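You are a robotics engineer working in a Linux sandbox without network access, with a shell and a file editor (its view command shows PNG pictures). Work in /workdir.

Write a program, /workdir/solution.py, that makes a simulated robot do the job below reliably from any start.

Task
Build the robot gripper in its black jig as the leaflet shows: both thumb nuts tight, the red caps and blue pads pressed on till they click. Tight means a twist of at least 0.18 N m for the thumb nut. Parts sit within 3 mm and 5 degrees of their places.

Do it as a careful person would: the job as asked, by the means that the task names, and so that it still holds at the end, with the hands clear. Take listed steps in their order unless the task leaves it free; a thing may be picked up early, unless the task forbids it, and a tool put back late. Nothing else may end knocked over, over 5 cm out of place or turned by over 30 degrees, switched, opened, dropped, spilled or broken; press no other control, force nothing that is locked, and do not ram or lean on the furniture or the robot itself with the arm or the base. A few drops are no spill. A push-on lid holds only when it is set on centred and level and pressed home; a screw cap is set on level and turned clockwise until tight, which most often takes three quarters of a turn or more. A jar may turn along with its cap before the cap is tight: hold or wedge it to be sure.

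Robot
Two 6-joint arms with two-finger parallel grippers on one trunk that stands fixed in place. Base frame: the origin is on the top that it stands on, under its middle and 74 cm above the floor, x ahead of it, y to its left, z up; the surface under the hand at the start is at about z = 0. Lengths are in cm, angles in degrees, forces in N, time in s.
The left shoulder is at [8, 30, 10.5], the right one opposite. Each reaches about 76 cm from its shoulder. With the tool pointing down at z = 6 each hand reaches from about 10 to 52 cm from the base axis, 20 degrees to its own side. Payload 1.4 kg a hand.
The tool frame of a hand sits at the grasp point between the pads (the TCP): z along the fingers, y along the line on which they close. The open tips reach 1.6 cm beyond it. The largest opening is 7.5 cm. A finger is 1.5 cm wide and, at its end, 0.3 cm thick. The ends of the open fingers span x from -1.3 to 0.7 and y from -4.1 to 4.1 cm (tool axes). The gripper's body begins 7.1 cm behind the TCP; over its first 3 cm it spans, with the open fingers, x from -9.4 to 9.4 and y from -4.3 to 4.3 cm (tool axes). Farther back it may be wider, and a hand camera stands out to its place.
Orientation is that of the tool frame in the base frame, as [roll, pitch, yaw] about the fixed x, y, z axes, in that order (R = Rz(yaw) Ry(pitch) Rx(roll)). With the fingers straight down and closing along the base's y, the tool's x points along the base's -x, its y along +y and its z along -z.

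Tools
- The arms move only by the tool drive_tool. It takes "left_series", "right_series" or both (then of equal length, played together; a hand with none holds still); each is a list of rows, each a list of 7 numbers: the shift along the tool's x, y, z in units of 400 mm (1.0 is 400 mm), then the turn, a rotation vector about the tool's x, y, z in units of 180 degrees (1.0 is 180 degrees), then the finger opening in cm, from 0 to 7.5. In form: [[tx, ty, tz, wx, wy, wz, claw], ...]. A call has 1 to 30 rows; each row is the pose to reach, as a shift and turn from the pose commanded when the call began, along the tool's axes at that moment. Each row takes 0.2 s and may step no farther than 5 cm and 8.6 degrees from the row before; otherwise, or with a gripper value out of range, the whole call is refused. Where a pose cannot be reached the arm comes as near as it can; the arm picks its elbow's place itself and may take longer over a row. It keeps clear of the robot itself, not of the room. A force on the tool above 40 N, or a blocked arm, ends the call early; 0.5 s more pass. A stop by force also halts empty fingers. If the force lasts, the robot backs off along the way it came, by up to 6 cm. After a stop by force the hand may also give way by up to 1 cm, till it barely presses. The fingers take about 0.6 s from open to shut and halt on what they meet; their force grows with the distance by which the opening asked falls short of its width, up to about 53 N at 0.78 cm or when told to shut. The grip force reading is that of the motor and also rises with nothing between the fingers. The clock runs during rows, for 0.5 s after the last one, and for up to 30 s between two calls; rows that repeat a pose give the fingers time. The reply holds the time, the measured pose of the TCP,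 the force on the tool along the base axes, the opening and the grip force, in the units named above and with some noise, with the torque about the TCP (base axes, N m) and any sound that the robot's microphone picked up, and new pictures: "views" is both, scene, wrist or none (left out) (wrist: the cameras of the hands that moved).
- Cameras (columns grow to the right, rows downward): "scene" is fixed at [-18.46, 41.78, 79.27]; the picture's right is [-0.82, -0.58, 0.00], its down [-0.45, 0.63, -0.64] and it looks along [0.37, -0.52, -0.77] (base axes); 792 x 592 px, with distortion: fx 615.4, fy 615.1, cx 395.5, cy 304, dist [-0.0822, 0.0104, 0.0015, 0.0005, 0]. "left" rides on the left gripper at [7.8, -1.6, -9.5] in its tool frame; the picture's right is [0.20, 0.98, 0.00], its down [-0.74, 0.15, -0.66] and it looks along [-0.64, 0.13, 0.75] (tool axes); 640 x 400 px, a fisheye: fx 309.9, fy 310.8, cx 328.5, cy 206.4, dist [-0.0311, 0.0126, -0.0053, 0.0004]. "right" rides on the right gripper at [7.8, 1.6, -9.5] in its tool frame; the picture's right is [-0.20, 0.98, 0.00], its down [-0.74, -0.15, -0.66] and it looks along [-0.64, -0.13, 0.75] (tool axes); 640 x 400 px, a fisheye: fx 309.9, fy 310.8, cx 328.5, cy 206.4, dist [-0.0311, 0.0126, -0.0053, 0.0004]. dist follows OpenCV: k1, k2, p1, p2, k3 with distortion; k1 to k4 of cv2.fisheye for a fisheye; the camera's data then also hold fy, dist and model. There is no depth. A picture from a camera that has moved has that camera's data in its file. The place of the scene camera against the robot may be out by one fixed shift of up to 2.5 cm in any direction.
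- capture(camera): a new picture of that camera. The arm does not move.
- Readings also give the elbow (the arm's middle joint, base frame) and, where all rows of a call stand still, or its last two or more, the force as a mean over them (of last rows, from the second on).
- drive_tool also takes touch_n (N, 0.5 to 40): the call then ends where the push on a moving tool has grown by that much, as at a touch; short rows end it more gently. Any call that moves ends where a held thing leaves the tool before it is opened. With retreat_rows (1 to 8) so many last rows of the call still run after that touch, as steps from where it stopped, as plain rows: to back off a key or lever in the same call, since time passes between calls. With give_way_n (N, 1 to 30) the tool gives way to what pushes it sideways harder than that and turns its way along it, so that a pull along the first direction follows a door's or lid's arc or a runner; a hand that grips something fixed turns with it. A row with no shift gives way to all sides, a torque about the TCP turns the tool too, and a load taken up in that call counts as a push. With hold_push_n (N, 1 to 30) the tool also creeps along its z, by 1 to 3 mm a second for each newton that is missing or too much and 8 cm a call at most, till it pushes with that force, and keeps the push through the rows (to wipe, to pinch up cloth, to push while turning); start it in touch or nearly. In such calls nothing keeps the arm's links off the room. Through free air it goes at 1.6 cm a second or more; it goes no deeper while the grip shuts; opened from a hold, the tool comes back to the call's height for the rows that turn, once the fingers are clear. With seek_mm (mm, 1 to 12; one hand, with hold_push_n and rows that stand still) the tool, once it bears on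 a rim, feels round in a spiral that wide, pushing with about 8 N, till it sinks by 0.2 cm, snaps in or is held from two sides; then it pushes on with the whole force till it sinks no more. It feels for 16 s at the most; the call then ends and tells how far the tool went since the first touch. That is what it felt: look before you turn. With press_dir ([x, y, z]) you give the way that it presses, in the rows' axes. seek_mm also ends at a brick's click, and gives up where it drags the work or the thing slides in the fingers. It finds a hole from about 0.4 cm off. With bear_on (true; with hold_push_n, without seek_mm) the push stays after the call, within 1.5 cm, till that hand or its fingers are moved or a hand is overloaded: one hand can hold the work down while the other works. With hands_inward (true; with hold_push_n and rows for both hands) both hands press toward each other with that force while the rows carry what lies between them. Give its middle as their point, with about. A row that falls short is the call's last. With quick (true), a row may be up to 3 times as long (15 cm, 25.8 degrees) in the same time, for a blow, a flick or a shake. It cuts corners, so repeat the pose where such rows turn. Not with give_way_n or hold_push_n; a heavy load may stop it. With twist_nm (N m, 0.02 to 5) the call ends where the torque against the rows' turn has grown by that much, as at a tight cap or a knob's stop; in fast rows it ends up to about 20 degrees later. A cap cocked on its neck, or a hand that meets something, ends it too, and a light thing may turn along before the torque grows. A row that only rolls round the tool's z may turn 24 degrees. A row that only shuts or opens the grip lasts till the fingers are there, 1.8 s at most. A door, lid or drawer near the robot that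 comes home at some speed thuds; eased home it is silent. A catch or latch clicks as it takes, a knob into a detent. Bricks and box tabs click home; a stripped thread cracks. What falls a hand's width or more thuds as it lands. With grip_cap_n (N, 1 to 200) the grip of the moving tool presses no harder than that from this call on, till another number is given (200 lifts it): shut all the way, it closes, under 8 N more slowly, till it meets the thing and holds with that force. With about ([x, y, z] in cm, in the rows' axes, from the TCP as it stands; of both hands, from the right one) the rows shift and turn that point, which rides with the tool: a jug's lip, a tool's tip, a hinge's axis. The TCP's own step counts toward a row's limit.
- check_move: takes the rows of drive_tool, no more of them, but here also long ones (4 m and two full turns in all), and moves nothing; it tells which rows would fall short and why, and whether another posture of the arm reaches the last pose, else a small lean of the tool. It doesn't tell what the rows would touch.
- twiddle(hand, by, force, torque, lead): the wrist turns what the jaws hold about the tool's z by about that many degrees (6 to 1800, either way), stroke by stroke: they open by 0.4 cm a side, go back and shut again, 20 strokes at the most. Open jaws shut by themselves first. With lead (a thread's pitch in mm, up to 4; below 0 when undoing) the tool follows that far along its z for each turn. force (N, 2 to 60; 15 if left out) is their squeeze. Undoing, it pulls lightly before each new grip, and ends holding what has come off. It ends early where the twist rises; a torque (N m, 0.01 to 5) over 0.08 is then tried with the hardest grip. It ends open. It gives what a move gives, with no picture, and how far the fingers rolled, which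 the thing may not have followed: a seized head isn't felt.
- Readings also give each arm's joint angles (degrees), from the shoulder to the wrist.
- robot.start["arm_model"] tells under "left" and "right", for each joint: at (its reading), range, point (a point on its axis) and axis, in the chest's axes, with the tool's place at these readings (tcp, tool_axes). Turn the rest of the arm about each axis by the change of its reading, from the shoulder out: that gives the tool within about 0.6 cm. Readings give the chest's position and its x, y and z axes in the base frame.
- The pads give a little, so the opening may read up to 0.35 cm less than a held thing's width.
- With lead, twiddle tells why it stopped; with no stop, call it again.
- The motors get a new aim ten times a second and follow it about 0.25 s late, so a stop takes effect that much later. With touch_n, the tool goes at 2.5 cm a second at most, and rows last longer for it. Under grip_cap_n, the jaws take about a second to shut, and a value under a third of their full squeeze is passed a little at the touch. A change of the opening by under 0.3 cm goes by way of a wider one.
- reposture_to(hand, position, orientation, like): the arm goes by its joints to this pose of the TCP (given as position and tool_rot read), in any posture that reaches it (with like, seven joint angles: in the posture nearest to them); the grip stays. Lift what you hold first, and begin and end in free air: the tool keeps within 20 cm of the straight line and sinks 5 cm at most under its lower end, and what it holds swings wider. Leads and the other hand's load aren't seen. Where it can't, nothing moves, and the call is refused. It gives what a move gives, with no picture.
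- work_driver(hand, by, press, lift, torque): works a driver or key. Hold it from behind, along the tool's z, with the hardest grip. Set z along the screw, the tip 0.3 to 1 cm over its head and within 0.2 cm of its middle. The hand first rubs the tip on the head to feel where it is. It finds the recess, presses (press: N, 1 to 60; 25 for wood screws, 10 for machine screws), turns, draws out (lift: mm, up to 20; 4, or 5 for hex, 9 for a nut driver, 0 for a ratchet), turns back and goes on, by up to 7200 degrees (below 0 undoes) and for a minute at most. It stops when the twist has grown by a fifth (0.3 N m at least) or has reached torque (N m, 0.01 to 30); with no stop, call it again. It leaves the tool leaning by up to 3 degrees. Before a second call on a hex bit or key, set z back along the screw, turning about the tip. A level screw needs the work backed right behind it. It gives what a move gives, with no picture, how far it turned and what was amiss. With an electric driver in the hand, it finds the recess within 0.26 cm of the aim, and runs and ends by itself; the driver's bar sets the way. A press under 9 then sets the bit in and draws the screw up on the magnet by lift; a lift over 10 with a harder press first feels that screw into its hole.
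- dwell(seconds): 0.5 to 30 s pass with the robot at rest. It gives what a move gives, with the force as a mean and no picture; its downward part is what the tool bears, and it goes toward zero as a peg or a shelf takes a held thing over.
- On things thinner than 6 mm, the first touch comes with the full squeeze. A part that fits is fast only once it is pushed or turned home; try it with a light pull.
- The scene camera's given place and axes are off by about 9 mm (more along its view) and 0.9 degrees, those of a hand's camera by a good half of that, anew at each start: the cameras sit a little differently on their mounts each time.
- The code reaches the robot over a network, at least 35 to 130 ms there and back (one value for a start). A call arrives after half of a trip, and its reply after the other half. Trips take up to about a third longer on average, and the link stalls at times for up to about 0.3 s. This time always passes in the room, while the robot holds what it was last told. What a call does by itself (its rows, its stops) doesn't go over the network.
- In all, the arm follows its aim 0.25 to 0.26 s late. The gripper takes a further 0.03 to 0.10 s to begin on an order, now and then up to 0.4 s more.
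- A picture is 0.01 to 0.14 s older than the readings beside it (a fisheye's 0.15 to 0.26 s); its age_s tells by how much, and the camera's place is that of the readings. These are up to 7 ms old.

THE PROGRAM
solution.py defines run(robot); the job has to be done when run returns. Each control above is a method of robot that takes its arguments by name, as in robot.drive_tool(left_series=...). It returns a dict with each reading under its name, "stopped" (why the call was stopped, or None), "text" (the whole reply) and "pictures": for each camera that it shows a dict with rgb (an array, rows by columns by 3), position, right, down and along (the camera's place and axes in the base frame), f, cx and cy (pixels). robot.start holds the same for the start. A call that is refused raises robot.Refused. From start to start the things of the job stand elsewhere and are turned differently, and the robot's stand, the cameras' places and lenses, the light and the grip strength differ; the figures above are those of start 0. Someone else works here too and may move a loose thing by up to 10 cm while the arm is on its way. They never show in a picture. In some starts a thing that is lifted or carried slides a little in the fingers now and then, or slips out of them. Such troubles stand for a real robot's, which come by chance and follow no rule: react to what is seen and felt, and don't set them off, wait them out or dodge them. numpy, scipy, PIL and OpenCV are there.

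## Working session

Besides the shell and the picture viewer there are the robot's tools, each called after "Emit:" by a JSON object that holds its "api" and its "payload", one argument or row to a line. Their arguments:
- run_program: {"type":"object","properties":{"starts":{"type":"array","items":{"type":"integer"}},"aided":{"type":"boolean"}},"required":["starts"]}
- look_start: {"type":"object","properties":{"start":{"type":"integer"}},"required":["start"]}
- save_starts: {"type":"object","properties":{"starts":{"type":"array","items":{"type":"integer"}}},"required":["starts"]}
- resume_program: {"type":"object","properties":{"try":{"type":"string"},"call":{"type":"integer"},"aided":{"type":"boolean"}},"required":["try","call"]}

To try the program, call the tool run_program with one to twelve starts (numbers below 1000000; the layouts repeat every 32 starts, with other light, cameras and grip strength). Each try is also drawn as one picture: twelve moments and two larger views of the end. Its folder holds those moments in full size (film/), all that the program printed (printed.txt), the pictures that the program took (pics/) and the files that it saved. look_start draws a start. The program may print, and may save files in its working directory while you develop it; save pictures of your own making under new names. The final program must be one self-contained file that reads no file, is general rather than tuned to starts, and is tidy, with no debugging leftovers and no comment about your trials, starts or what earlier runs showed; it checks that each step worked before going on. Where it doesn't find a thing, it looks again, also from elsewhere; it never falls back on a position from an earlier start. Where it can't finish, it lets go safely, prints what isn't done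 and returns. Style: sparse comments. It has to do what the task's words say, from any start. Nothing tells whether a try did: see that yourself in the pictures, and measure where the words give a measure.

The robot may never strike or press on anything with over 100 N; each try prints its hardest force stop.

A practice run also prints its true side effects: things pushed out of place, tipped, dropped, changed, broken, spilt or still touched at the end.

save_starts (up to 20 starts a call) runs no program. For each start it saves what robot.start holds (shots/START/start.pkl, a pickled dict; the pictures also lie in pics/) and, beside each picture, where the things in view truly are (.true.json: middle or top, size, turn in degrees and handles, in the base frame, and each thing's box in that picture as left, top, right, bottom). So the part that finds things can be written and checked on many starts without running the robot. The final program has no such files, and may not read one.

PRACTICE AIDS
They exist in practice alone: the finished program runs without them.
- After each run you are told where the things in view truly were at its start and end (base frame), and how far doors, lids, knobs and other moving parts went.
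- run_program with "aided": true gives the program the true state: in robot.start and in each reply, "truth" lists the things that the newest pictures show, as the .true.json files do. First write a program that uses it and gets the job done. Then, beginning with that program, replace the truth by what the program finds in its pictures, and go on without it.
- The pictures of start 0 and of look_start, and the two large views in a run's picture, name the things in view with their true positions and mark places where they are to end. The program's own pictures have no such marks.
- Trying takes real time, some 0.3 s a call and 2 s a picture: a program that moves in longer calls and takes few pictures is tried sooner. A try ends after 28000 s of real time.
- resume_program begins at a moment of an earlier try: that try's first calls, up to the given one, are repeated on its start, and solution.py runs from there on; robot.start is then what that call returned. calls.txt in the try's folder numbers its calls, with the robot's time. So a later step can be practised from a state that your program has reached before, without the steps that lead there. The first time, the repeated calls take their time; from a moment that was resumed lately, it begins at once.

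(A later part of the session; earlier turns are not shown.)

```bash
cd /workdir && cat src/j_handle.py
```

```text
# ---------------------------------------------------------------- handling parts

GIVE = 0.09    # how far the arm yields to each newton
PINCH = shift(z=TIP - 0.35)


def nearest_twin(kind, pose, like):
    if GRIPS[kind][0][1] is None:
        return pose @ turn(2, yaw_of(like) - yaw_of(pose))
    return min(twins(kind, pose), key=lambda twin: abs(wrap(yaw_of(twin) - yaw_of(like))))


def lowest_tip(arm):
    return apply(arm.tool, [(x, y * (arm.width / 2 + 0.2), TIP) for x in (-0.6, 0.6) for y in (-1, 1)])[:, 2].min()


class Handler(Scout):
    """Fetches parts, by way of a free spot on the table where no single grasp will do."""

    def stock(self, kind):
        return [t for t in self.bench.loose if t.kind == kind]

    def any_way_up(self, part):
        return [t for t in self.bench.loose if PART[t.kind] == part]

    def seatings(self, kind, seat):
        """The arms and grasps with which a part can be left at this seat, the easiest first."""
        fallen = [t for t in self.any_way_up(kind) if t.perched]
        for least in (1.2, 0.5, 0.1):
            found = [(2 * put[0] + grasp.cost, arm, grasp) for grasp, arm in product(grasps(kind), self.arms)
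                     if grasp.fits() and (put := to_leave(arm, grasp, seat, fallen, least))]
            if found:
                return sorted(found, key=lambda way: way[0])
        raise Trouble("the place of the %s is out of reach" % kind)

    def onward(self, kind, seatings):
        """The arms and grasps for a part's next step: to its seat, or nearer upright if it has tumbled."""
        return [(grasp.cost, arm, grasp) for grasp in grasps(kind) for arm in self.arms] if kind in TUMBLES else seatings

    def direct_ways(self, things, seatings, gone=None):
        """Ways to carry one of these things straight to its seat: cost, arm, grasp and thing."""
        ways = []
        for cost, arm, grasp in seatings:
            if ways and min(ways)[0] < cost + 1.5:
                break
            for thing in things:
                take = to_take(arm, grasp, thing.pose, [thing, gone])
                if take:
                    extra = arm.resting / 2 + 9 * (thing.quality < 0.5)
                    ways.append((cost + take[0] + extra, len(ways), arm, grasp, thing))
        return sorted(ways)

    def rough_ways(self, things):
        """Ways to get hold of one of these things at all."""
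        ways = []
        for least in (0.7, 0.1):
            for grasp in grasps(things[0].kind, True):
                if len(ways) > 12 and min(ways)[0] < grasp.cost + 2.5 or len(ways) > 80:
                    break
                for arm, thing in product(self.arms, things):
                    take = to_take(arm, grasp, thing.pose, [thing], least)
                    if take:
                        ways.append((take[0] + grasp.cost, len(ways), arm, grasp, thing))
            if ways:
                break
        return sorted(ways)

    def sight(self, view, thing):
        """Finds a thing anew under the hovering hand, and trims the arm to the table there."""
        if thing.racked:
            return self.sight_pin(view, thing)
        if thing.kind not in TUMBLES:
            self.bench.last_seen = thing.points.mean(0)
        view.find_parts()
        tumbler = thing.shape.small and PART[thing.kind] in self.bench.upset
        seen = view.identify(thing) if tumbler else self.find_again(view, thing)
        self.bench.loose[:] = [t for t in self.bench.loose if t is not thing]
        if seen is None or PART[seen.kind] != "pin" and (seen.fit.support < 0.6 or seen.quality < 0.42):
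            raise Trouble("the %s is not where it was" % thing.kind)
        print(" seen %.2f %.2f" % (seen.quality, seen.fit.support), end="")  #DBG
        view.note(seen, surely=True)
        if seen.kind != thing.kind:
            raise Trouble("the %s turns out to be a %s" % (thing.kind, seen.kind))
        if seen.perched: print(" perched", to_vec(seen.pose), end="")  #DBG
        view.arm.trim = np.eye(4) if seen.perched else seen.pose @ inv(view.camera @ seen.fit.pose)
        return seen

    def find_again(self, view, thing):
        spot = thing.points.mean(0)
        parts = ("left finger", "right finger") if "finger" in thing.kind else (PART[thing.kind],)
        kinds = sorted({thing.kind}.union(*map(self.bench.kinds_of, parts)))
        seen = likeliest([view.search(kind, spot) for kind in kinds] + [view.fit_loose(thing.kind, thing.pose)])
        around = [self.bench.jig] + [t for t in self.bench.near(spot, 8) if norm(t.centre - thing.centre) > 1.5]
        if thing.perched or not thing.shape.small and gap_to(around, thing.shape, thing.pose) < 1.5:
            level = seen and not seen.raised
            lifts = [0] if level else (0, 0.6, -0.6) if thing.perched else (0, 0.7, 1.4)
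            free = likeliest(view.fit_loose(thing.kind, shift(z=z) @ thing.pose, True) for z in lifts)
            if level and free and not (view.may_lie(free) and gap_to(around, free.shape, free.pose) < 0.4):
                return seen
            seen = free if free and (not seen or free.quality > seen.quality + (0.08 if level else -0.05)) else seen
        return seen

    def sight_pin(self, view, pin):
        self.bench.loose[:] = [t for t in self.bench.loose if not t.racked]
        if not self.stock("rack"):
            raise Trouble("the rack is not where it was")
        rack = self.sight(view, max(self.stock("rack"), key=lambda t: t.quality))
        pins = [t for t in self.bench.loose if t.racked]
        pin = min(pins, key=lambda t: norm(t.pose[:3, 3] - pin.pose[:3, 3]), default=pin)
        camera = view.arm.trim @ view.camera
        fit = Fit(view.picture, pin.shape, inv(camera) @ pin.pose, sure(0.08, 0.08, 0.03, 1, 1, 0.1),
                  view.blockers()[:1] + [(rack.shape, rack.fit.pose, -0.02)], (5, 3))
        print(" pin %.2f" % fit.support, end="")  #DBG
        if fit.support > 0.45:
            pin.pose = flat(*apply(camera @ fit.pose, (0, 0, 2.4))[:2], 0, pin.pose[2, 3])
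        return pin

    def look_for(self, part, count):
        """Searches round the place where a part was last seen, then everywhere, until so many are known."""
        spot, wanted = self.bench.last_seen, [part] * count
        cells = np.vstack([self.table_cells(), [(x, y, 5.5) for x, y in product(range(-9, 10, 3), repeat=2)]])
        for reach in (13, 24, 200):
            near = cells[norm((cells - spot)[:, :2], axis=1) < reach]
            weights = np.ones(len(near))
            for arm in sorted(self.arms, key=lambda a: norm(a.foot - spot) + 15 * a.resting):
                if self.missing(wanted):
                    self.park(arm.other)
                    for view in self.survey(arm, near, weights, wanted):
                        if self.missing(wanted):
                            view.find_fallen(part, near)
            found = sorted(self.any_way_up(part), key=lambda t: -t.quality)
            if len(found) >= count:
                self.bench.loose[:] = [t for t in self.bench.loose if t not in found[count:] or t.kind == part]
                return
        self.bench.upset.add(part)
        self.bench.emptied.clear()
        for rack in self.stock("rack") * (part == "pin"):
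            self.bench.fill_rack(rack)
        raise Lost("no %s is to be found" % part)

    def touch_down(self, arm):
        """Feels for the table with the fingertips and trims the arm's height to it."""
        if arm.move(shift(z=0.45 - lowest_tip(arm)) @ arm.tool) and lowest_tip(arm) > 1:
            raise Trouble("the hand cannot get down to the table")
        arm.press(3)
        print(" touch %.2f" % lowest_tip(arm), end="")  #DBG
        if abs(lowest_tip(arm)) > 0.55:
            raise Trouble("a fingertip landed on something")
        arm.trim = shift(z=-lowest_tip(arm)) @ arm.trim
        arm.rise(3 * GIVE + 0.1)

    def pick(self, arm, grasp, thing):
        kind, upright = thing.kind, thing.kind == "pin"
        print("\n%s %s p%d r%d s%d w%.1f" % (kind, arm.name, grasp.pitch, grasp.roll, grasp.skew, grasp.wide), thing.centre[:2].round(), end="")  #DBG
        self.park(arm.other)
        aimed = twin_of(to_take(arm, grasp, thing.pose, [thing], 1.2) or to_take(arm, grasp, thing.pose, [thing], 0.05))
        self.bench.failed.append(aimed @ grasp.tool)
        arm.travel(backed(aimed @ grasp.tool, HOVER, upright), grasp.wide, look=True)
        thing = self.sight(View(arm), thing)
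        pose = nearest_twin(kind, thing.pose, aimed)
        tool, hover = pose @ grasp.tool, arm.tool
        self.bench.failed.pop()
        if norm(to_vec(inv(aimed) @ pose) / (1, 1, 1, 8, 8, 20 if kind in TUMBLES else 8)) > 1.2:
            raise Trouble("the %s lies otherwise than was thought" % kind)
        room = strain(arm, tool, grasp.wide, [thing], 2, upright, 0.05, 0.02)
        self.bench.failed.append(tool)
        if not room:
            raise Trouble("there is no room for the hand")
        try:
            arm.settle(backed(tool, 1.9, upright), 0.12)
            self.take_hold(arm, grasp, thing, tool)
            self.bench.failed.pop()
        finally:
            if not arm.held:
                arm.grip(grasp.wide)
            arm.rise(2.0 if upright or thing.perched else 0.7)
            arm.move(hover)

    def take_hold(self, arm, grasp, thing, tool):
        low = grasp.tips < 1 and not thing.perched
        if low:
            arm.move(backed(tool, 0.45 - grasp.tips, False))
            self.touch_down(arm)
        arm.settle(tool, 0.1, 4)
        if grasp.roll:
            arm.move(grasp.dip @ tool, opening=grasp.narrow)
            if low:
                arm.press(2)
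                arm.rise(GIVE)
        slip = to_vec(inv(tool) @ arm.tool) * (1, 0, not grasp.roll, 0, 1, 0)
        if grasp.roll or grasp.skew:
            arm.grip(0, grip_cap_n=8)
        arm.grip(0, grip_cap_n=200)
        print(" width %.2f" % arm.width, end="")  #DBG
        if thing.racked:
            self.bench.emptied.append(thing.pose[:3, 3])
            self.bench.loose[:] = [t for t in self.bench.loose if t is not thing]
        if not -0.4 < arm.width - grasp.width < (1.0 if grasp.skew or grasp.roll else 0.2):
            raise Trouble("the jaws missed the %s" % thing.kind)
        self.bench.loose[:] = [t for t in self.bench.loose if t is not thing]
        arm.held = Thing(thing.kind, inv(grasp.square @ from_vec(slip)))
        arm.held.width = grasp.width

    def feel_held(self, view, margin=0.06):
        """Finds how the held part lies between the jaws; returns the angle by which it has swung there."""
        arm, held = view.arm, view.arm.held
        back, jaws, slack = inv(arm.mount), view.blockers()[:1], carried(PINCH, held.pose)

        def fit(slide, swing, *sigmas):
            start = back @ PINCH @ shift(z=slide) @ turn(1, swing) @ inv(PINCH) @ held.pose
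            prior = np.linalg.inv(slack @ np.diag(np.square(sigmas)) @ slack.T)
            return Fit(view.picture, held.shape, start, prior, jaws, (8, 5, 3, 2), back @ held.pose)

        firm = fit(0, 0, 0.12, 0.04, 0.1, 0.6, 1.0, 0.6)
        slid = max((fit(z, a, 0.2, 0.05, 0.4, 0.8, 12, 0.8) for z in (0, 0.4) for a in (0, -10, 10, -22, 22)),
                   key=lambda f: f.support * f.seen)
        best = slid if slid.support > firm.support + margin and slid.seen > 0.8 * firm.seen else firm
        moved = to_vec(inv(PINCH) @ arm.mount @ best.pose @ inv(held.pose) @ PINCH)
        print(" held %.2f %.2f" % (firm.support, slid.support), moved[[0, 2, 4]], end="")  #DBG
        held.pose = arm.mount @ best.pose
        return moved[4]

    def free_spot(self, arm, grasp, thing, origin, seatings):
        """A pose on the table where this grasp can leave a thing, if possible one from which it gets on."""
        cells, others = self.table_cells(), [t for t in self.bench.loose if t is not thing] + [self.bench.jig]
        others.append(Thing("feet", self.cal.stand, shape=FEET))
        shape, onward = SHAPES[grasp.result], self.onward(grasp.result, seatings)
        free = np.min([t.distance(cells) for t in others] + [self.bench.distance(cells) - 3], 0)
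        spots = cells[(free > min(shape.radius, 4) + 1) & (cells[:, 1] > -25)]
        awkward = np.maximum(abs(cdist(spots[:, :2], [a.foot[:2] for a in self.arms]) - 30) - 8, 0)
        awkward = awkward[:, arm.index] + awkward[:, [a.index for _, a, _ in onward[:9]]].min(1)
        order = np.argsort(awkward + 0.3 * norm(spots - origin, axis=1) + self.rng.uniform(0, 6, len(spots)))
        options = []
        for spot in spots[np.r_[np.repeat(order[:40], 4), order[40:160]]]:
            pose = flat(*spot[:2], self.rng.uniform(0, 360)) @ shift(*-shape.centre[:2])
            near = [t for t in others if norm(t.centre - spot) < t.shape.radius + shape.radius + 3]
            put = gap_to(near, shape, pose) > 1.6 and to_leave(arm, grasp, pose, but=[thing])
            if put:
                ways = self.direct_ways([Thing(grasp.result, pose, 1.0)], onward, thing)
                options.append((put[0] + (ways[0][0] if ways else 99), put[1]))
                if sum(cost < 99 for cost, _ in options) > 5:
                    break
        if not options:
            raise Trouble("no free spot for the %s" % thing.kind)
        return easiest(options)

    def put_down(self, arm, grasp, pose):
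        held = arm.held
        print("\n  put down", grasp.result, pose[:2, 3].round(), end="")  #DBG
        arm.travel(shift(z=HOVER) @ pose @ grasp.leave, look=True)
        view = View(arm)
        view.find_parts()
        if gap_to(self.bench.loose, SHAPES[grasp.result], pose) < 0.7:
            raise Trouble("the spot for the %s is taken" % held.kind)
        self.feel_held(view, 0.16 if held.kind in TUMBLES else 0.06)
        tool = pose @ grasp.tilt @ inv(held.pose)
        if any(arm.solve(shift(z=z) @ tool, 1) is None for z in (0, HOVER)):
            tool = pose @ grasp.leave
        arm.move(shift(z=1.5) @ tool)
        arm.move(shift(z=0.6) @ tool)
        arm.press(3, 8)
        arm.rise(2 * GIVE)
        print(" left", to_vec(inv(pose @ grasp.tilt) @ arm.tool @ held.pose), end="")  #DBG
        self.bench.loose.append(Thing(grasp.result, on_table(arm.tool @ held.pose @ inv(grasp.tilt)), 0.55))
        self.bench.last_seen = pose[:3, 3]
        self.let_go(arm, max(grasp.free, arm.width + 1))

    def set_aside(self, arm, grasp, seatings):
        """Empties the hand: at a free spot if one can be reached, else gently where it is."""
        for _ in range(4):
            with suppress(Trouble):
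                if arm.held:
                    self.put_down(arm, grasp, self.free_spot(arm, grasp, arm.held, arm.tool[:3, 3], seatings)[1])
        if arm.held:
            self.bench.last_seen = arm.tool[:3, 3] * (1, 1, 0)
            arm.press(3, 30)
            self.let_go(arm, grasp.free)

    def let_go(self, arm, opening):
        arm.held = None
        arm.grip(opening)
        arm.rise(HOVER)

    def relay(self, things, seatings):
        """Moves one of these things to a spot from which it can be carried straight to its seat."""
        plans = []
        for cost, _, arm, grasp, thing in self.rough_ways(things)[:8]:
            with suppress(Trouble):
                onward, pose = self.free_spot(arm, grasp, thing, thing.centre, seatings)
                plans.append((cost + onward / 2, arm, grasp, thing, pose))
                if onward < 99:
                    break
        if not plans:
            self.bench.loose[:] = [t for t in self.bench.loose if t not in things]
            raise Trouble("the %s cannot be reached" % things[0].kind)
        _, arm, grasp, thing, pose = easiest(plans)
        try:
            self.pick(arm, grasp, thing)
            self.put_down(arm, grasp, pose)
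        finally:
            self.set_aside(arm, grasp, seatings)

    def way_to(self, kind, seatings):
        """The arm, grasp and thing for the next step with a part of this kind; a fallen one goes first."""
        for _ in range(3):
            things = [t for t in self.stock(kind) if t.perched or kind == "pin" and not t.racked] or self.stock(kind)
            if self.bench.dropped or not things:
                raise Trouble("the %s has to be looked for" % kind)
            ways = self.direct_ways(things, self.onward(kind, seatings))
            if ways:
                return ways[0][2:]
            self.relay(things, seatings)
        raise Trouble("the %s cannot be brought to its place" % kind)

    def gather(self, part, count, seatings):
        """Finds a part that has fallen or is not known, and stands it up if it has tumbled."""
        dropped, self.bench.dropped = self.bench.dropped, False
        if dropped or not self.any_way_up(part):
            self.look_for(part, count if dropped else 1)
        for kind in TUMBLES:
            if PART[kind] == part and self.stock(kind):
                arm, grasp, thing = self.way_to(kind, seatings)
                try:
                    self.pick(arm, grasp, thing)
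                finally:
                    self.set_aside(arm, grasp, seatings)
```

```bash
cd /workdir && cat src/k_build.py src/z_run.py; cat exp/e10.py exp/e17.py devsrc/log.py
```

```text
# ---------------------------------------------------------------- the job

# How far above its seat a part first meets what it goes onto.
ENTRY = {"palm": 0.6, "left finger": 0.85, "right finger": 0.85, "pin": 1.0, "link": 2.3, "cover": 1.65,
         "nut": 0.4, "pad": 1.3, "cap": 0.9}
COUNTS = {"palm": 1, "left finger": 1, "right finger": 1, "pin": 4, "link": 4, "cover": 1, "nut": 2, "pad": 2, "cap": 4}
# Pushes tried in turn: force, wiggle, and how high a part may then stand and yet be home.
PUSHES = (4, 0, 0.11), (3, 0.5, 0.13), (12, 0, 0.18), (4, 0.8, 0.22)
START_PUSHES = (4, 0, 0.45), (3, 0.5, 0.45), (9, 0, 0.45), (4, 0.8, 0.45)
SNAP_PUSHES = (12, 0, -9), (6, 0.5, -9), (16, 0, -9), (6, 0.8, -9), (22, 0, 0.1)
ASTRAY = 0.27    # a hand that is pushed this far aside has missed the seat
THREAD = 0.48    # how far a nut goes down as it is turned
LEAD = 0.1
TIGHT = 0.40     # the twist aimed at; the readings are a tenth or so out


class NutHand:
    """Turns a nut about its stud in strokes, over the span of yaws that the arm has there."""

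    WIDE = 3.3

    def __init__(self, arm, nut):
        self.arm, self.nut, self.sunk = arm, nut, 0.0
        out = nut.pose[:2, 3] - arm.foot[:2]
        yaws = deg(np.arctan2(out[1], out[0])) + np.arange(-125, 126, 5)
        runs, count = ndimage.label([bool(strain(arm, self.at(a), self.WIDE, arm.bench.built, 1.5)) for a in yaws])
        span = yaws[runs == 1 + np.argmax(np.bincount(runs)[1:])] if count else [0]
        self.first, self.last = min(span[-1], span[0] + 205), span[0]

    def at(self, yaw, above=0.0):
        x, y, z = self.nut.pose[:3, 3]
        return flat(x, y, yaw, max(z - self.sunk, JIG[2, 3] + 3.25) + above) @ grasps("nut")[0].square

    def sweep(self, end, above=0.0, **how):
        start = self.last - 40 + (yaw_of(self.arm.tool @ DOWN) - self.last + 40) % 360
        way = [self.arm.solve(self.at(a, above), 0.3) for a in np.linspace(start, end, int(abs(end - start) / 4) + 2)[1:]]
        if any(q is None for q in way):
            raise Trouble("the nut is out of reach")
        return self.arm.play(way, **how)

    def nip_up(self):
        """Turns on in small steps; returns the twist that was last held."""
        arm, twists = self.arm, [0.0, 0.0]
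        way = [arm.solve(self.at(a), -9) for a in np.arange(self.first, max(self.last, self.first - 120), -5)]
        for step in np.diff(way, axis=0):
            arm.play([arm.q + step])
            twists.append(arm.reply[arm.name + "_torque"][2])
            if min(twists[-2:]) >= TIGHT:
                break
        print(" nip", np.array(twists[2:]), arm.heard, end="")  #DBG
        return min(twists[-2:])

    def screw_down(self):
        arm, snug, twist, turned = self.arm, False, 0.0, 0.0
        self.sweep(self.first, 1.4)
        while twist < TIGHT and turned < 9 * 360:
            arm.settle(self.at(self.first), 0.1, 3)
            arm.grip(0, grip_cap_n=200 if snug else 28)
            if abs(arm.width - 2.45) > 0.3:
                raise Trouble("the jaws missed the nut")
            turned += self.first - self.last
            self.sunk = LEAD * turned / 400
            if snug:
                twist = self.nip_up()
                snug = twist > TIGHT / 2
            else:
                snug = bool(self.sweep(self.last, twist_nm=0.15)) or arm.reply[arm.name + "_torque"][2] > 0.16
            print(" %d" % turned, end="")  #DBG
            arm.grip(self.WIDE)
            if twist < TIGHT:
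                self.sweep(self.first)
        return twist


class Builder(Handler):
    def part(self, kind, n=0):
        return [t for t in self.bench.built if t.kind == kind][n]

    def post(self, n):
        return self.part(("right finger", "left finger")[n % 2]).pose @ shift(*both(POSTS)[n])

    def seat(self, kind, n):
        """Where the nth part of a kind is set, given how the earlier ones lie."""
        if kind == "palm":
            return JIG @ shift(0, PALM_Y)
        if "finger" in kind:
            return JIG @ shift(*both([KNUCKLE])[kind == "left finger"])
        palm = self.part("palm").pose
        if kind == "pin":
            return palm @ shift(*both(HOLES)[n], 0.35)
        if kind == "link":
            a, b = self.part("pin", n).pose[:2, 3], self.post(n)[:2, 3]
            return flat(*(a + b) / 2, deg(np.arctan2(*(b - a)[::-1])) - 90, palm[2, 3] + 1.4)
        if kind == "cover":
            return palm @ shift(z=2.42)
        if kind == "nut":
            return palm @ shift(*both([STUD])[n], 3.25 + THREAD)
        return self.post(n) @ (shift(0, BLADE_Y, 0.6) if kind == "pad" else shift(z=2.4))

    def sight_jig(self, view, on_it=()):
        fit = view.learn_jig(on_it)
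        view.arm.trim = JIG @ inv(view.camera @ fit.pose) if fit else np.eye(4)
        print(" jig %.2f" % fit.support if fit else " NOJIG", end="")  #DBG

    def push_home(self, arm, tool):
        """Presses the held part onto its seat, wiggling it if it catches; returns whether it went home."""
        kind, arm.heard, aside = arm.held.kind, "", (0, 0)
        for pushes in (START_PUSHES, SNAP_PUSHES) if kind in ("pad", "cap") else (PUSHES,):
            for force, wiggle, leeway in pushes:
                rows = 30 if wiggle else int(6 + 3 * np.clip(arm.tool[2, 3] - tool[2, 3], 0, 3))
                stop = arm.press(force, rows, wiggle, aside) not in (None, SHORT)
                print(" %d/%.1f" % (force, wiggle), arm.tool[:3, 3] - tool[:3, 3], arm.heard, end="")  #DBG
                *aside, sunk = tool[:3, 3] - arm.tool[:3, 3]
                clicked = pushes is not PUSHES and "snap" in arm.heard
                astray = norm(aside) > ASTRAY * (1 + (pushes is SNAP_PUSHES))
                home = clicked or not astray and -sunk < leeway * min(1 + ENTRY[kind] / 3, 1.5)
                if home or stop or astray:
                    break
            if clicked or not home:
                break
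        arm.rise(GIVE * (force - 1) * (not stop))
        return home

    def insert(self, arm, grasp, seat):
        """Brings the held part into its seat; returns the tool's pose there."""
        held, entry = arm.held, ENTRY[arm.held.kind]
        hover = entry + 1.1 + held.shape.radius / 5
        aimed = twin_of(to_leave(arm, grasp, seat, (), 0.05))
        arm.travel(shift(z=hover) @ aimed @ inv(held.pose), look=True)
        for attempt in range(4):
            view = View(arm)
            swung = self.feel_held(view, 0.16 if held.kind == "pin" and not attempt else 0.06)
            self.sight_jig(view)
            tool = aimed @ inv(held.pose)
            if not strain(arm, tool, grasp.free, (), hover, True, 0.02):
                raise Trouble("the %s lies askew in the hand" % held.kind)
            if abs(swung) < 5 or attempt > 1:
                arm.creep(shift(z=entry) @ tool)
                if self.push_home(arm, tool):
                    return tool
                arm.rise(hover - (arm.tool[2, 3] - tool[2, 3]))
            arm.move(shift(z=hover) @ tool, look=True)
        self.bench.failed.append(tool)
        raise Trouble("the %s does not go into its place" % held.kind)

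    def inspect(self, view, thing):
        """Notes just how a part lies in or over its seat; returns whether it is home."""
        self.sight_jig(view, [thing])
        camera, blockers = view.arm.trim @ view.camera, view.blockers(self.bench.built, 0.05)
        seen, long = inv(camera) @ thing.pose, thing.shape.radius > 3
        home = Fit(view.picture, thing.shape, seen, sure(0.12, 0.12, 0.03, 0.4, 0.4, 1.6), blockers, (6, 3, 2))
        prior = sure(0.3, 0.3, 0.4, 5, 5, 4) if long else sure(0.08, 0.08, 0.4, 2, 2, 2)
        off = max((Fit(view.picture, thing.shape, seen @ shift(z=z * ENTRY[thing.kind]), prior, blockers, (8, 5, 3, 2))
                   for z in (0.2, 0.5, 1)), key=lambda fit: fit.support)
        good = home.support > max(0.45, off.support - 0.1)
        print(" check %.2f %.2f %.0f" % (home.support, off.support, home.seen), to_vec(inv(seen) @ home.pose)[[0, 1, 5]], "" if good else to_vec(inv(seen) @ off.pose), end="")  #DBG
        pose = camera @ (home if good else off).pose
        thing.pose = flat(*pose[:2, 3], yaw_of(pose), thing.pose[2, 3]) if good else pose
        thing.quality = max(home.support, off.support)
        return good

    def take_back(self, arm, held, tool):
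        """Grips a part again that has not gone home, and lifts it off."""
        arm.settle(shift(z=2) @ tool, 0.12)
        arm.settle(tool, 0.1, 4)
        arm.grip(0)
        if abs(arm.width - held.width) > 0.35:
            self.let_go(arm, held.width + 0.9)
            raise Trouble("the jaws missed the %s" % held.kind)
        arm.held = held
        arm.rise(ENTRY[held.kind] + 1.5)

    def deliver(self, arm, grasp, seat):
        """Inserts the held part. One that slips out over its seat may have dropped onto it, and counts for now."""
        held = arm.held
        try:
            return self.insert(arm, grasp, seat)
        except Trouble:
            if arm.held or norm((arm.tool @ held.pose - seat)[:2, 3]) > 4:
                raise
            return twin_of(to_leave(arm, grasp, seat, (), 0.05)) @ inv(held.pose)

    def install(self, kind, n):
        seat = self.seat(kind, n)
        self.gather(kind, COUNTS[kind] - n, self.seatings(kind, seat))
        seatings = self.seatings(kind, seat)
        arm, grasp, thing = self.way_to(kind, seatings)
        try:
            self.pick(arm, grasp, thing)
            for attempt in range(3):
                held, thing = arm.held, Thing(kind, seat)
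                tool, arm.held = self.deliver(arm, grasp, seat), None
                arm.grip(grasp.free)
                arm.move(shift(z=HOVER) @ tool, look=True)
                home = self.inspect(View(arm), thing) or "snap" in arm.heard
                if self.bench.dropped and not home and thing.quality < 0.6:
                    raise Trouble("the %s fell beside its place" % kind)
                if (home or attempt == 2) and not self.bench.dropped:
                    thing.pose = thing.pose if abs(thing.pose[2, 3] - seat[2, 3]) < 1e-6 else seat
                    return self.bench.built.append(thing)
                pinch = apply(inv(seat) @ tool, PINCH[:3, 3])
                self.take_back(arm, held, shift(*apply(thing.pose, pinch) - apply(seat, pinch)) @ tool)
                self.bench.dropped = False
            raise Trouble("the %s keeps slipping" % kind)
        except Trouble:
            self.set_aside(arm, grasp, seatings)
            raise

    def tighten(self, n):
        nut = self.part("nut", n)
        hand = max((NutHand(arm, nut) for arm in self.arms), key=lambda h: min(h.first - h.last, 150) - 40 * h.arm.resting)
        arm = hand.arm
        print("\ntighten", arm.name, hand.first - hand.last, end="")  #DBG
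        if hand.first - hand.last < 30:
            raise Trouble("the nut cannot be turned")
        self.park(arm.other)
        arm.travel(hand.at(hand.first - 30, 1.4), hand.WIDE, look=True)
        self.sight_jig(View(arm))
        try:
            twist = hand.screw_down()
        finally:
            arm.grip(hand.WIDE, grip_cap_n=200)
            arm.rise(2.5, look=True)
        view = View(arm)
        self.sight_jig(view)
        seated = shift(z=self.part("palm").pose[2, 3] + 3.25 - nut.pose[2, 3]) @ nut.pose
        seen = inv(arm.trim @ view.camera) @ seated
        prior = sure(0.05, 0.05, 0.4, 0.5, 0.5, 0.1)
        fits = [Fit(view.picture, nut.shape, seen @ shift(z=z), prior, view.blockers(), (5, 3)) for z in (0, THREAD)]
        height = (inv(seen) @ max(fits, key=lambda f: f.support).pose)[2, 3]
        print(" twist %.2f height %.2f %.2f %.2f" % (twist, height, fits[0].support, fits[1].support), end="")  #DBG
        nut.pose = shift(z=np.clip(height, 0, THREAD)) @ seated
        if twist < TIGHT or height > 0.6 * THREAD:
            raise Trouble("the nut is not down and tight")

    def persist(self, step, *what):
        self.bench.failed.clear()
        patience = 14
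        while True:
            try:
                return step(*what)
            except Trouble as trouble:
                print(" TROUBLE", trouble, end="")  #DBG
                patience -= 4 if isinstance(trouble, Lost) else 1
                if patience <= 0:
                    raise

    def build(self, steps):
        """Works through the list of steps, taking each off it once it is done."""
        while steps:
            kind, n = steps[0]
            self.persist(self.tighten, n) if kind == "tight nut" else self.persist(self.install, kind, n)
            steps.pop(0)
            checkpoint(self, kind)  #DBG

    def stand_back(self):
        for arm in self.arms:
            with suppress(Trouble):
                self.park(arm)


def leaflet_steps():
    steps = []
    for kind, count in COUNTS.items():
        for n in range(count):
            steps += [(kind, n)] + [("tight nut", n)] * (kind == "nut")
    return steps


def run(robot):
    cv2.setNumThreads(1)
    builder, steps = Builder(robot), leaflet_steps()
    try:
        builder.get_ready(["rack"] + [kind for kind, _ in steps if kind in LOOKS])
        builder.build(steps)
    except Trouble as trouble:
        print("Stopped: %s. Not done: %s." % (trouble, ", ".join("%s %d" % (kind, n + 1) for kind, n in steps)))
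    builder.stand_back()
WANTED=["palm","left finger","right finger","rack","cover"]+["link"]*4+["nut","pad"]*2+["cap"]*4
def body(robot):
    s=restore(robot,Builder)
    if s is None:
        s=Builder(robot);s.steps=leaflet_steps();s.get_ready(WANTED);checkpoint(s)
    try: s.build(s.steps)
    except Trouble as t: return "GAVE UP %s %s"%(s.steps[0],t)
    finally: s.stand_back()
    return "DONE"
def run(robot): harness(robot,body)
# whole job with slips set off by the harness
WANTED=["palm","left finger","right finger","rack","cover"]+["link"]*4+["nut","pad"]*2+["cap"]*4
_drive=Arm.drive
def drive(a,poses,opening=None,look=False,**how):
    plan=getattr(a.bench,'plan',None)
    if plan is not None and a.held and not how:
        if plan[0]>0: plan[0]-=1
        else:
            a.bench.plan=None; poses=list(poses); k=max(1,int(plan[1]*len(poses))); held=a.held
            _drive(a,poses[:k]); P=a.tool@held.pose; a.held=None
            _drive(a,(poses[k:k+2] or poses[-1:]*2),min(OPEN,a.width+1.5)); a.held=held
            print("\n  DROP",held.kind,to_vec(P),a.robot.n,end=""); LOG["notes"].append((a.robot.n,"drop",(held.kind,P[:3,3],0,0,P)))
            _drive(a,[a.reading]*2,0)
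    return _drive(a,poses,opening,look,**how)
Arm.drive=drive
class Dropper(Builder):
    def insert(s,arm,grasp,seat):
        k=arm.held.kind; n=len([t for t in s.bench.built if t.kind==k])
        if (k,n) in s.todo:
            s.todo.remove((k,n)); u=s.r2.random()
            s.bench.plan=[0,s.r2.uniform(.1,.9)] if u<.7 else [0,1] if u<.82 else [int(s.r2.integers(1,5)),1]
        try: return super().insert(arm,grasp,seat)
        finally: s.bench.plan=None
def body(robot):
    s=restore(robot,Dropper)
    if s is None:
        s=Dropper(robot);s.steps=leaflet_steps();s.get_ready(WANTED);r=s.r2=np.random.default_rng(int(abs(s.cal.stand[0,3])*1000))
        s.todo=[(k,int(r.integers(c))) for k,c in COUNTS.items() if r.random()<(.5 if c==1 or k=="link" else 1)]; checkpoint(s)
    try: s.build(s.steps)
    except Trouble as t: return "GAVE UP %s %s"%(s.steps[0],t)
    finally: s.stand_back()
    return "DONE"
def run(robot): harness(robot,body)


# ================================================================ dev harness
import pickle, time, traceback, os
LOG = dict(calls=[], fits=[], views=[], notes=[])
class Tap:
    def __init__(s, robot):
        s.robot, s.start, s.Refused, s.n = robot, robot.start, robot.Refused, 0
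    def __getattr__(s, name):
        def call(**kw):
            t = time.time(); r = getattr(s.robot, name)(**kw); s.n += 1
            for cam, p in (r.get("pictures") or {}).items(): p["tag"] = (s.n, cam)
            LOG["calls"].append((s.n, name, kw, {k: v for k, v in r.items() if k != "pictures"}, time.time() - t))
            return r
        return call
_pi, _ti, _ts, _vi = Picture.__init__, Trace.__init__, Trace.support, View.__init__
def pinit(s, p): _pi(s, p); s.tag = p.get("tag", (0, None))
def tinit(s, picture, shape, *a, **k): _ti(s, picture, shape, *a, **k); s.shape = shape
def tsup(t, pose):
    v = _ts(t, pose); kind = next((n for n, x in SHAPES.items() if x is t.shape), "jaws")
    LOG["fits"].append((t.picture.tag, kind, pose, v, t.weight.sum(), t.pixels(pose).astype(np.float16), t.match(t.moved(pose), 0.8)[1].astype(np.float16)))
    return v
def vinit(s, arm):
    _vi(s, arm); LOG["views"].append((s.picture.tag, s.state, arm.width, s.cal.x.copy(), arm.held and (arm.held.kind, arm.held.pose)))
Picture.__init__, Trace.__init__, Trace.support, View.__init__ = pinit, tinit, tsup, vinit
np.set_printoptions(precision=2, suppress=True, linewidth=200)
def harness(robot, body):
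    tap = Tap(robot); t0 = time.time()
    import contextlib
    cv2.setNumThreads(1)
    with open("dbg.txt", "w") as f, contextlib.redirect_stdout(f):
        try: res = body(tap)
        except Exception: traceback.print_exc(file=sys.stdout); res = "CRASH " + traceback.format_exc()[-100:]
        print("\nRESULT", res)
    print(res, end="")
    import resource; print(" mem", resource.getrusage(0).ru_maxrss // 1024, "calls", tap.n, "cpu %.0f real %.0f" % (time.process_time(), time.time() - t0), "sim", LOG["calls"] and LOG["calls"][-1][3].get("time"))
    pickle.dump(LOG, open("log.pkl", "wb"))

Thing.__getstate__ = lambda t: {k: v for k, v in t.__dict__.items() if k not in ("fit", "shape")}
def _tset(t, d): t.__dict__.update(d); t.shape = SHAPES[t.kind]
Thing.__setstate__ = _tset
Arm.__getstate__ = lambda a: {k: v for k, v in a.__dict__.items() if k not in ("robot", "reply")}
Scout.__getstate__ = lambda a: {k: v for k, v in a.__dict__.items() if k not in ("robot",)}
import sys, io, types
class _P(pickle.Pickler):
    def persistent_id(s, o): return o.__name__ if isinstance(o, type) and globals().get(o.__name__) is o and o.__module__ == __name__ else None
class _U(pickle.Unpickler):
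    def persistent_load(s, n): return globals()[n]
def checkpoint(s, name=""):
    n = s.robot.n + getattr(s, "n0", 0); s.n_at = n; print(" @%d" % n, end="")
    _P(open("ck_%d.pkl" % n, "wb")).dump(s); sys.stdout.flush()
    LOG["notes"].append((n, "ck", name)); LOG["x"], LOG["cov"], LOG["leaflet"] = s.cal.x, s.cal.cov, s.bench.leaflet.pose
def restore(robot, cls):
    if robot.start["time"] == 0: return None
    s = _U(open(open("/workdir/resume.txt").read().strip(), "rb")).load(); s.__class__ = cls
    s.robot, s.n0 = robot, s.n_at
    for a in s.arms: a.robot = robot; a.note(robot.start)
    return s
def _one_thread():
    import ctypes
        lib = ctypes.CDLL(line)
        for f in ("scipy_openblas_set_num_threads64_", "scipy_openblas_set_num_threads", "openblas_set_num_threads"):
            if hasattr(lib, f): getattr(lib, f)(1)
_one_thread()
```

```bash
cd /workdir && awk 'length>120{print FILENAME": "FNR": "length}' src/*.py | while read l; do f=${l%%:*}; r=${l#*: }; n=${r%%:*}; sed -n ${n}p $f | grep -v '#DBG$' | sed "s|^|$f:$n: |" ; done | cut -c1-190; python -m pyflakes solution.py 2>&1 | head; python - <<'E'
import ast,re
s=open('solution.py').read()
t=ast.parse(s)
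names=set()
for n in ast.walk(t):
    if isinstance(n,(ast.FunctionDef,ast.ClassDef)): names.add(n.name)
    if isinstance(n,ast.Name) and isinstance(n.ctx,ast.Store): names.add(n.id)
    if isinstance(n,ast.Attribute) and isinstance(n.ctx,ast.Store): names.add(n.attr)
    if isinstance(n,ast.arg): names.add(n.arg)
print([k for k in names if len(re.findall(r'\b'+k+r'\b',s))<2])
E
```

```text
src/f_arms.py:168:         gaps.append((hand[0, :2] - own[0, :2]) @ (own[1, :2] - own[0, :2]) / 1.5 - 4)    # the wrist stays ahead of the foot
src/f_arms.py:281:         clock = np.r_[0, np.cumsum(np.maximum(norm(steps[:, :3], axis=1) / speed, norm(steps[:, 3:], axis=1) / 7.2) + 1e-9)]
src/f_arms.py:330:         return self.drive([shift(z=height * t) @ self.reading for t in np.linspace(0, 1, int(abs(height)) + 2)[1:]], **how)
src/f_arms.py:341:         up, over = self.aloft(self.tool, width, self.held, around, margin), self.aloft(tool, width, self.held, around, 0)
src/g_find.py:55: LOOKS = {kind: (*LOOKS[PART[kind]][:2], LOOKS[PART[kind]][2] if "upturned" in kind else 360) for kind in TUMBLES} | LOOKS
src/g_find.py:116:         tries = [pose @ flat(0, 0, a) @ shift(-0.64 * d, 0, 0.75 * d) for a in (-2, 0, 2) for d in (-1, -0.5, 0, 0.5, 1)]
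src/g_find.py:208:                 ray = self.camera[:3, :3] @ self.picture.lens.rays(self.picture.lens.project(apply(back, centre)) + step)
src/g_find.py:233:         return self.best_of(kind, [m for z in heights for m in self.matches(kind, np.r_[xy, z], all_yaws(kind), reach)], True)
src/g_find.py:249:         fits = [self.search(kind, spot + (*step, 0)) for kind in kinds for step in ((0, 0), *heading(np.r_[0:360:90]).T)]
src/g_find.py:288:                          if own == tint and self.bench.expects(kind) and 0.35 < len(points) * CELL ** 2 / area < 2 + 3 / area ** 0.5]
src/h_scout.py:40:             tool = tool_pose((0, 0, 0), self.rng.uniform(-180, 180), self.rng.uniform(*pitches), self.rng.uniform(-14, 14))
src/i_grasp.py:75:         return self.wide <= OPEN and gap_to([Thing(self.kind, np.eye(4))], jaw_shape(round(self.wide, 1)), self.tool) > 0.1
src/j_handle.py:40:         return [(grasp.cost, arm, grasp) for grasp in grasps(kind) for arm in self.arms] if kind in TUMBLES else seatings
src/k_build.py:38:         way = [self.arm.solve(self.at(a, above), 0.3) for a in np.linspace(start, end, int(abs(end - start) / 4) + 2)[1:]]
src/k_build.py:213:         hand = max((NutHand(arm, nut) for arm in self.arms), key=lambda h: min(h.first - h.last, 150) - 40 * h.arm.resting)
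python3.13: No module named pyflakes
['run']
```

```bash
cd /workdir && cat sub.py t_29.py t_34.py; df -h . | tail -1; nproc; ls runs | sed 's/_start.*//' | uniq -c | tail -12
```

```text
def sub(fn,a,b,cnt=1):
    fn='/workdir/src/'+fn if '/' not in fn else fn
    s=open(fn).read(); assert a in s,(fn,a); assert cnt==0 or s.count(a)==1,(fn,a,s.count(a)); open(fn,'w').write(s.replace(a,b))
def between(fn,a,b,new):
    fn='/workdir/src/'+fn if '/' not in fn else fn
    s=open(fn).read(); i=s.index(a); j=s.index(b,i) if b else len(s); open(fn,'w').write(s[:i]+new+s[j:])
import os; os.environ['OPENBLAS_NUM_THREADS']='1'
from rp import *
cv2.setNumThreads(1)
def views(name,lo,hi):
    r=Run(name)
    for k,(tag,state,width,x,held) in enumerate(r.log['views']):
        if lo<=tag[0]<=hi:
            c0=[f for f in cks(name) if int(f.split('_')[-1][:-4])<tag[0]]; s=ck(name,len(c0)-1); s.__class__=Builder
            s.cal.adopt(x); v=r.view(s,k); v.arm.trim=np.eye(4)
            yield s,v
def crop(v,P,things=(),text='',W=110,S=240):
    c=v.picture.lens.project(apply(inv(v.camera),np.array(P,float))[None])[0]
    im=cv2.resize(cv2.getRectSubPix(np.ascontiguousarray(v.picture.rgb),(W,W),tuple(map(float,c))),(S,S),interpolation=cv2.INTER_CUBIC)
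    for f in filter(None,things):
        for u in Trace(v.picture,f.shape,inv(v.camera)@f.pose).uv[::2]: cv2.circle(im,tuple(int(x) for x in (u-c)*S/W+S/2),1,(0,255,0),-1)
    im=im[::-1,::-1].copy(); cv2.putText(im,text,(2,12),0,.42,(255,255,0),1); return im
def desc(f): return '%s%s %.2f'%(f.kind[:7],'^'*int(f.perched),f.quality) if f else '-'
if __name__=='__main__':
    ims=[]
    for s,v in views('029_start5',390,560):
        P=(-.5,3.2,2)
        if norm(v.cal.tool(*v.state)[:2,3]-P[:2])>4.5 or v.arm.held or 400<v.tag[0]<497: continue
        s.bench.upset={'nut'}
        f=v.identify(Thing('lying nut',flat(*P[:2],0,.8)))
        print(v.tag,desc(f),f and to_vec(f.pose),f and f.fit.support)
        ims.append(crop(v,P,[f],'%d %s'%(v.tag[0],desc(f))))
    sheet(ims,6)
from t_29 import *
r=Run('033_start345')
for n,name,kw,rep,t in r.log['calls']:
    if 216<=n<=229: print(n,name,{k:(len(v) if k.endswith('series') else v) for k,v in kw.items()},rep.get('right_position'),rep.get('right_grip_width'),rep.get('stopped'),[l for l in rep['text'].splitlines() if l.startswith('heard')])
ims=[]
for s,v in views('033_start345',223,275):
    P=(5.5,-6.3,2.3)
    d=norm(v.camera[:3,3]-P); uv=v.picture.lens.project(apply(inv(v.camera),np.array([P])))
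    if d<24 and v.picture.lens.shows(uv,30)[0]: ims.append(crop(v,P,[],'%d'%v.tag[0],W=130,S=260))
print(len(ims)); sheet(ims[:10],5)
/dev/vda        252G  9.6G   72G  12% /
2
      1 022
     10 023
     10 024
     12 025
     12 026
      6 027
      4 028
      8 029
      6 030
     12 031
     12 032
     12 033
```

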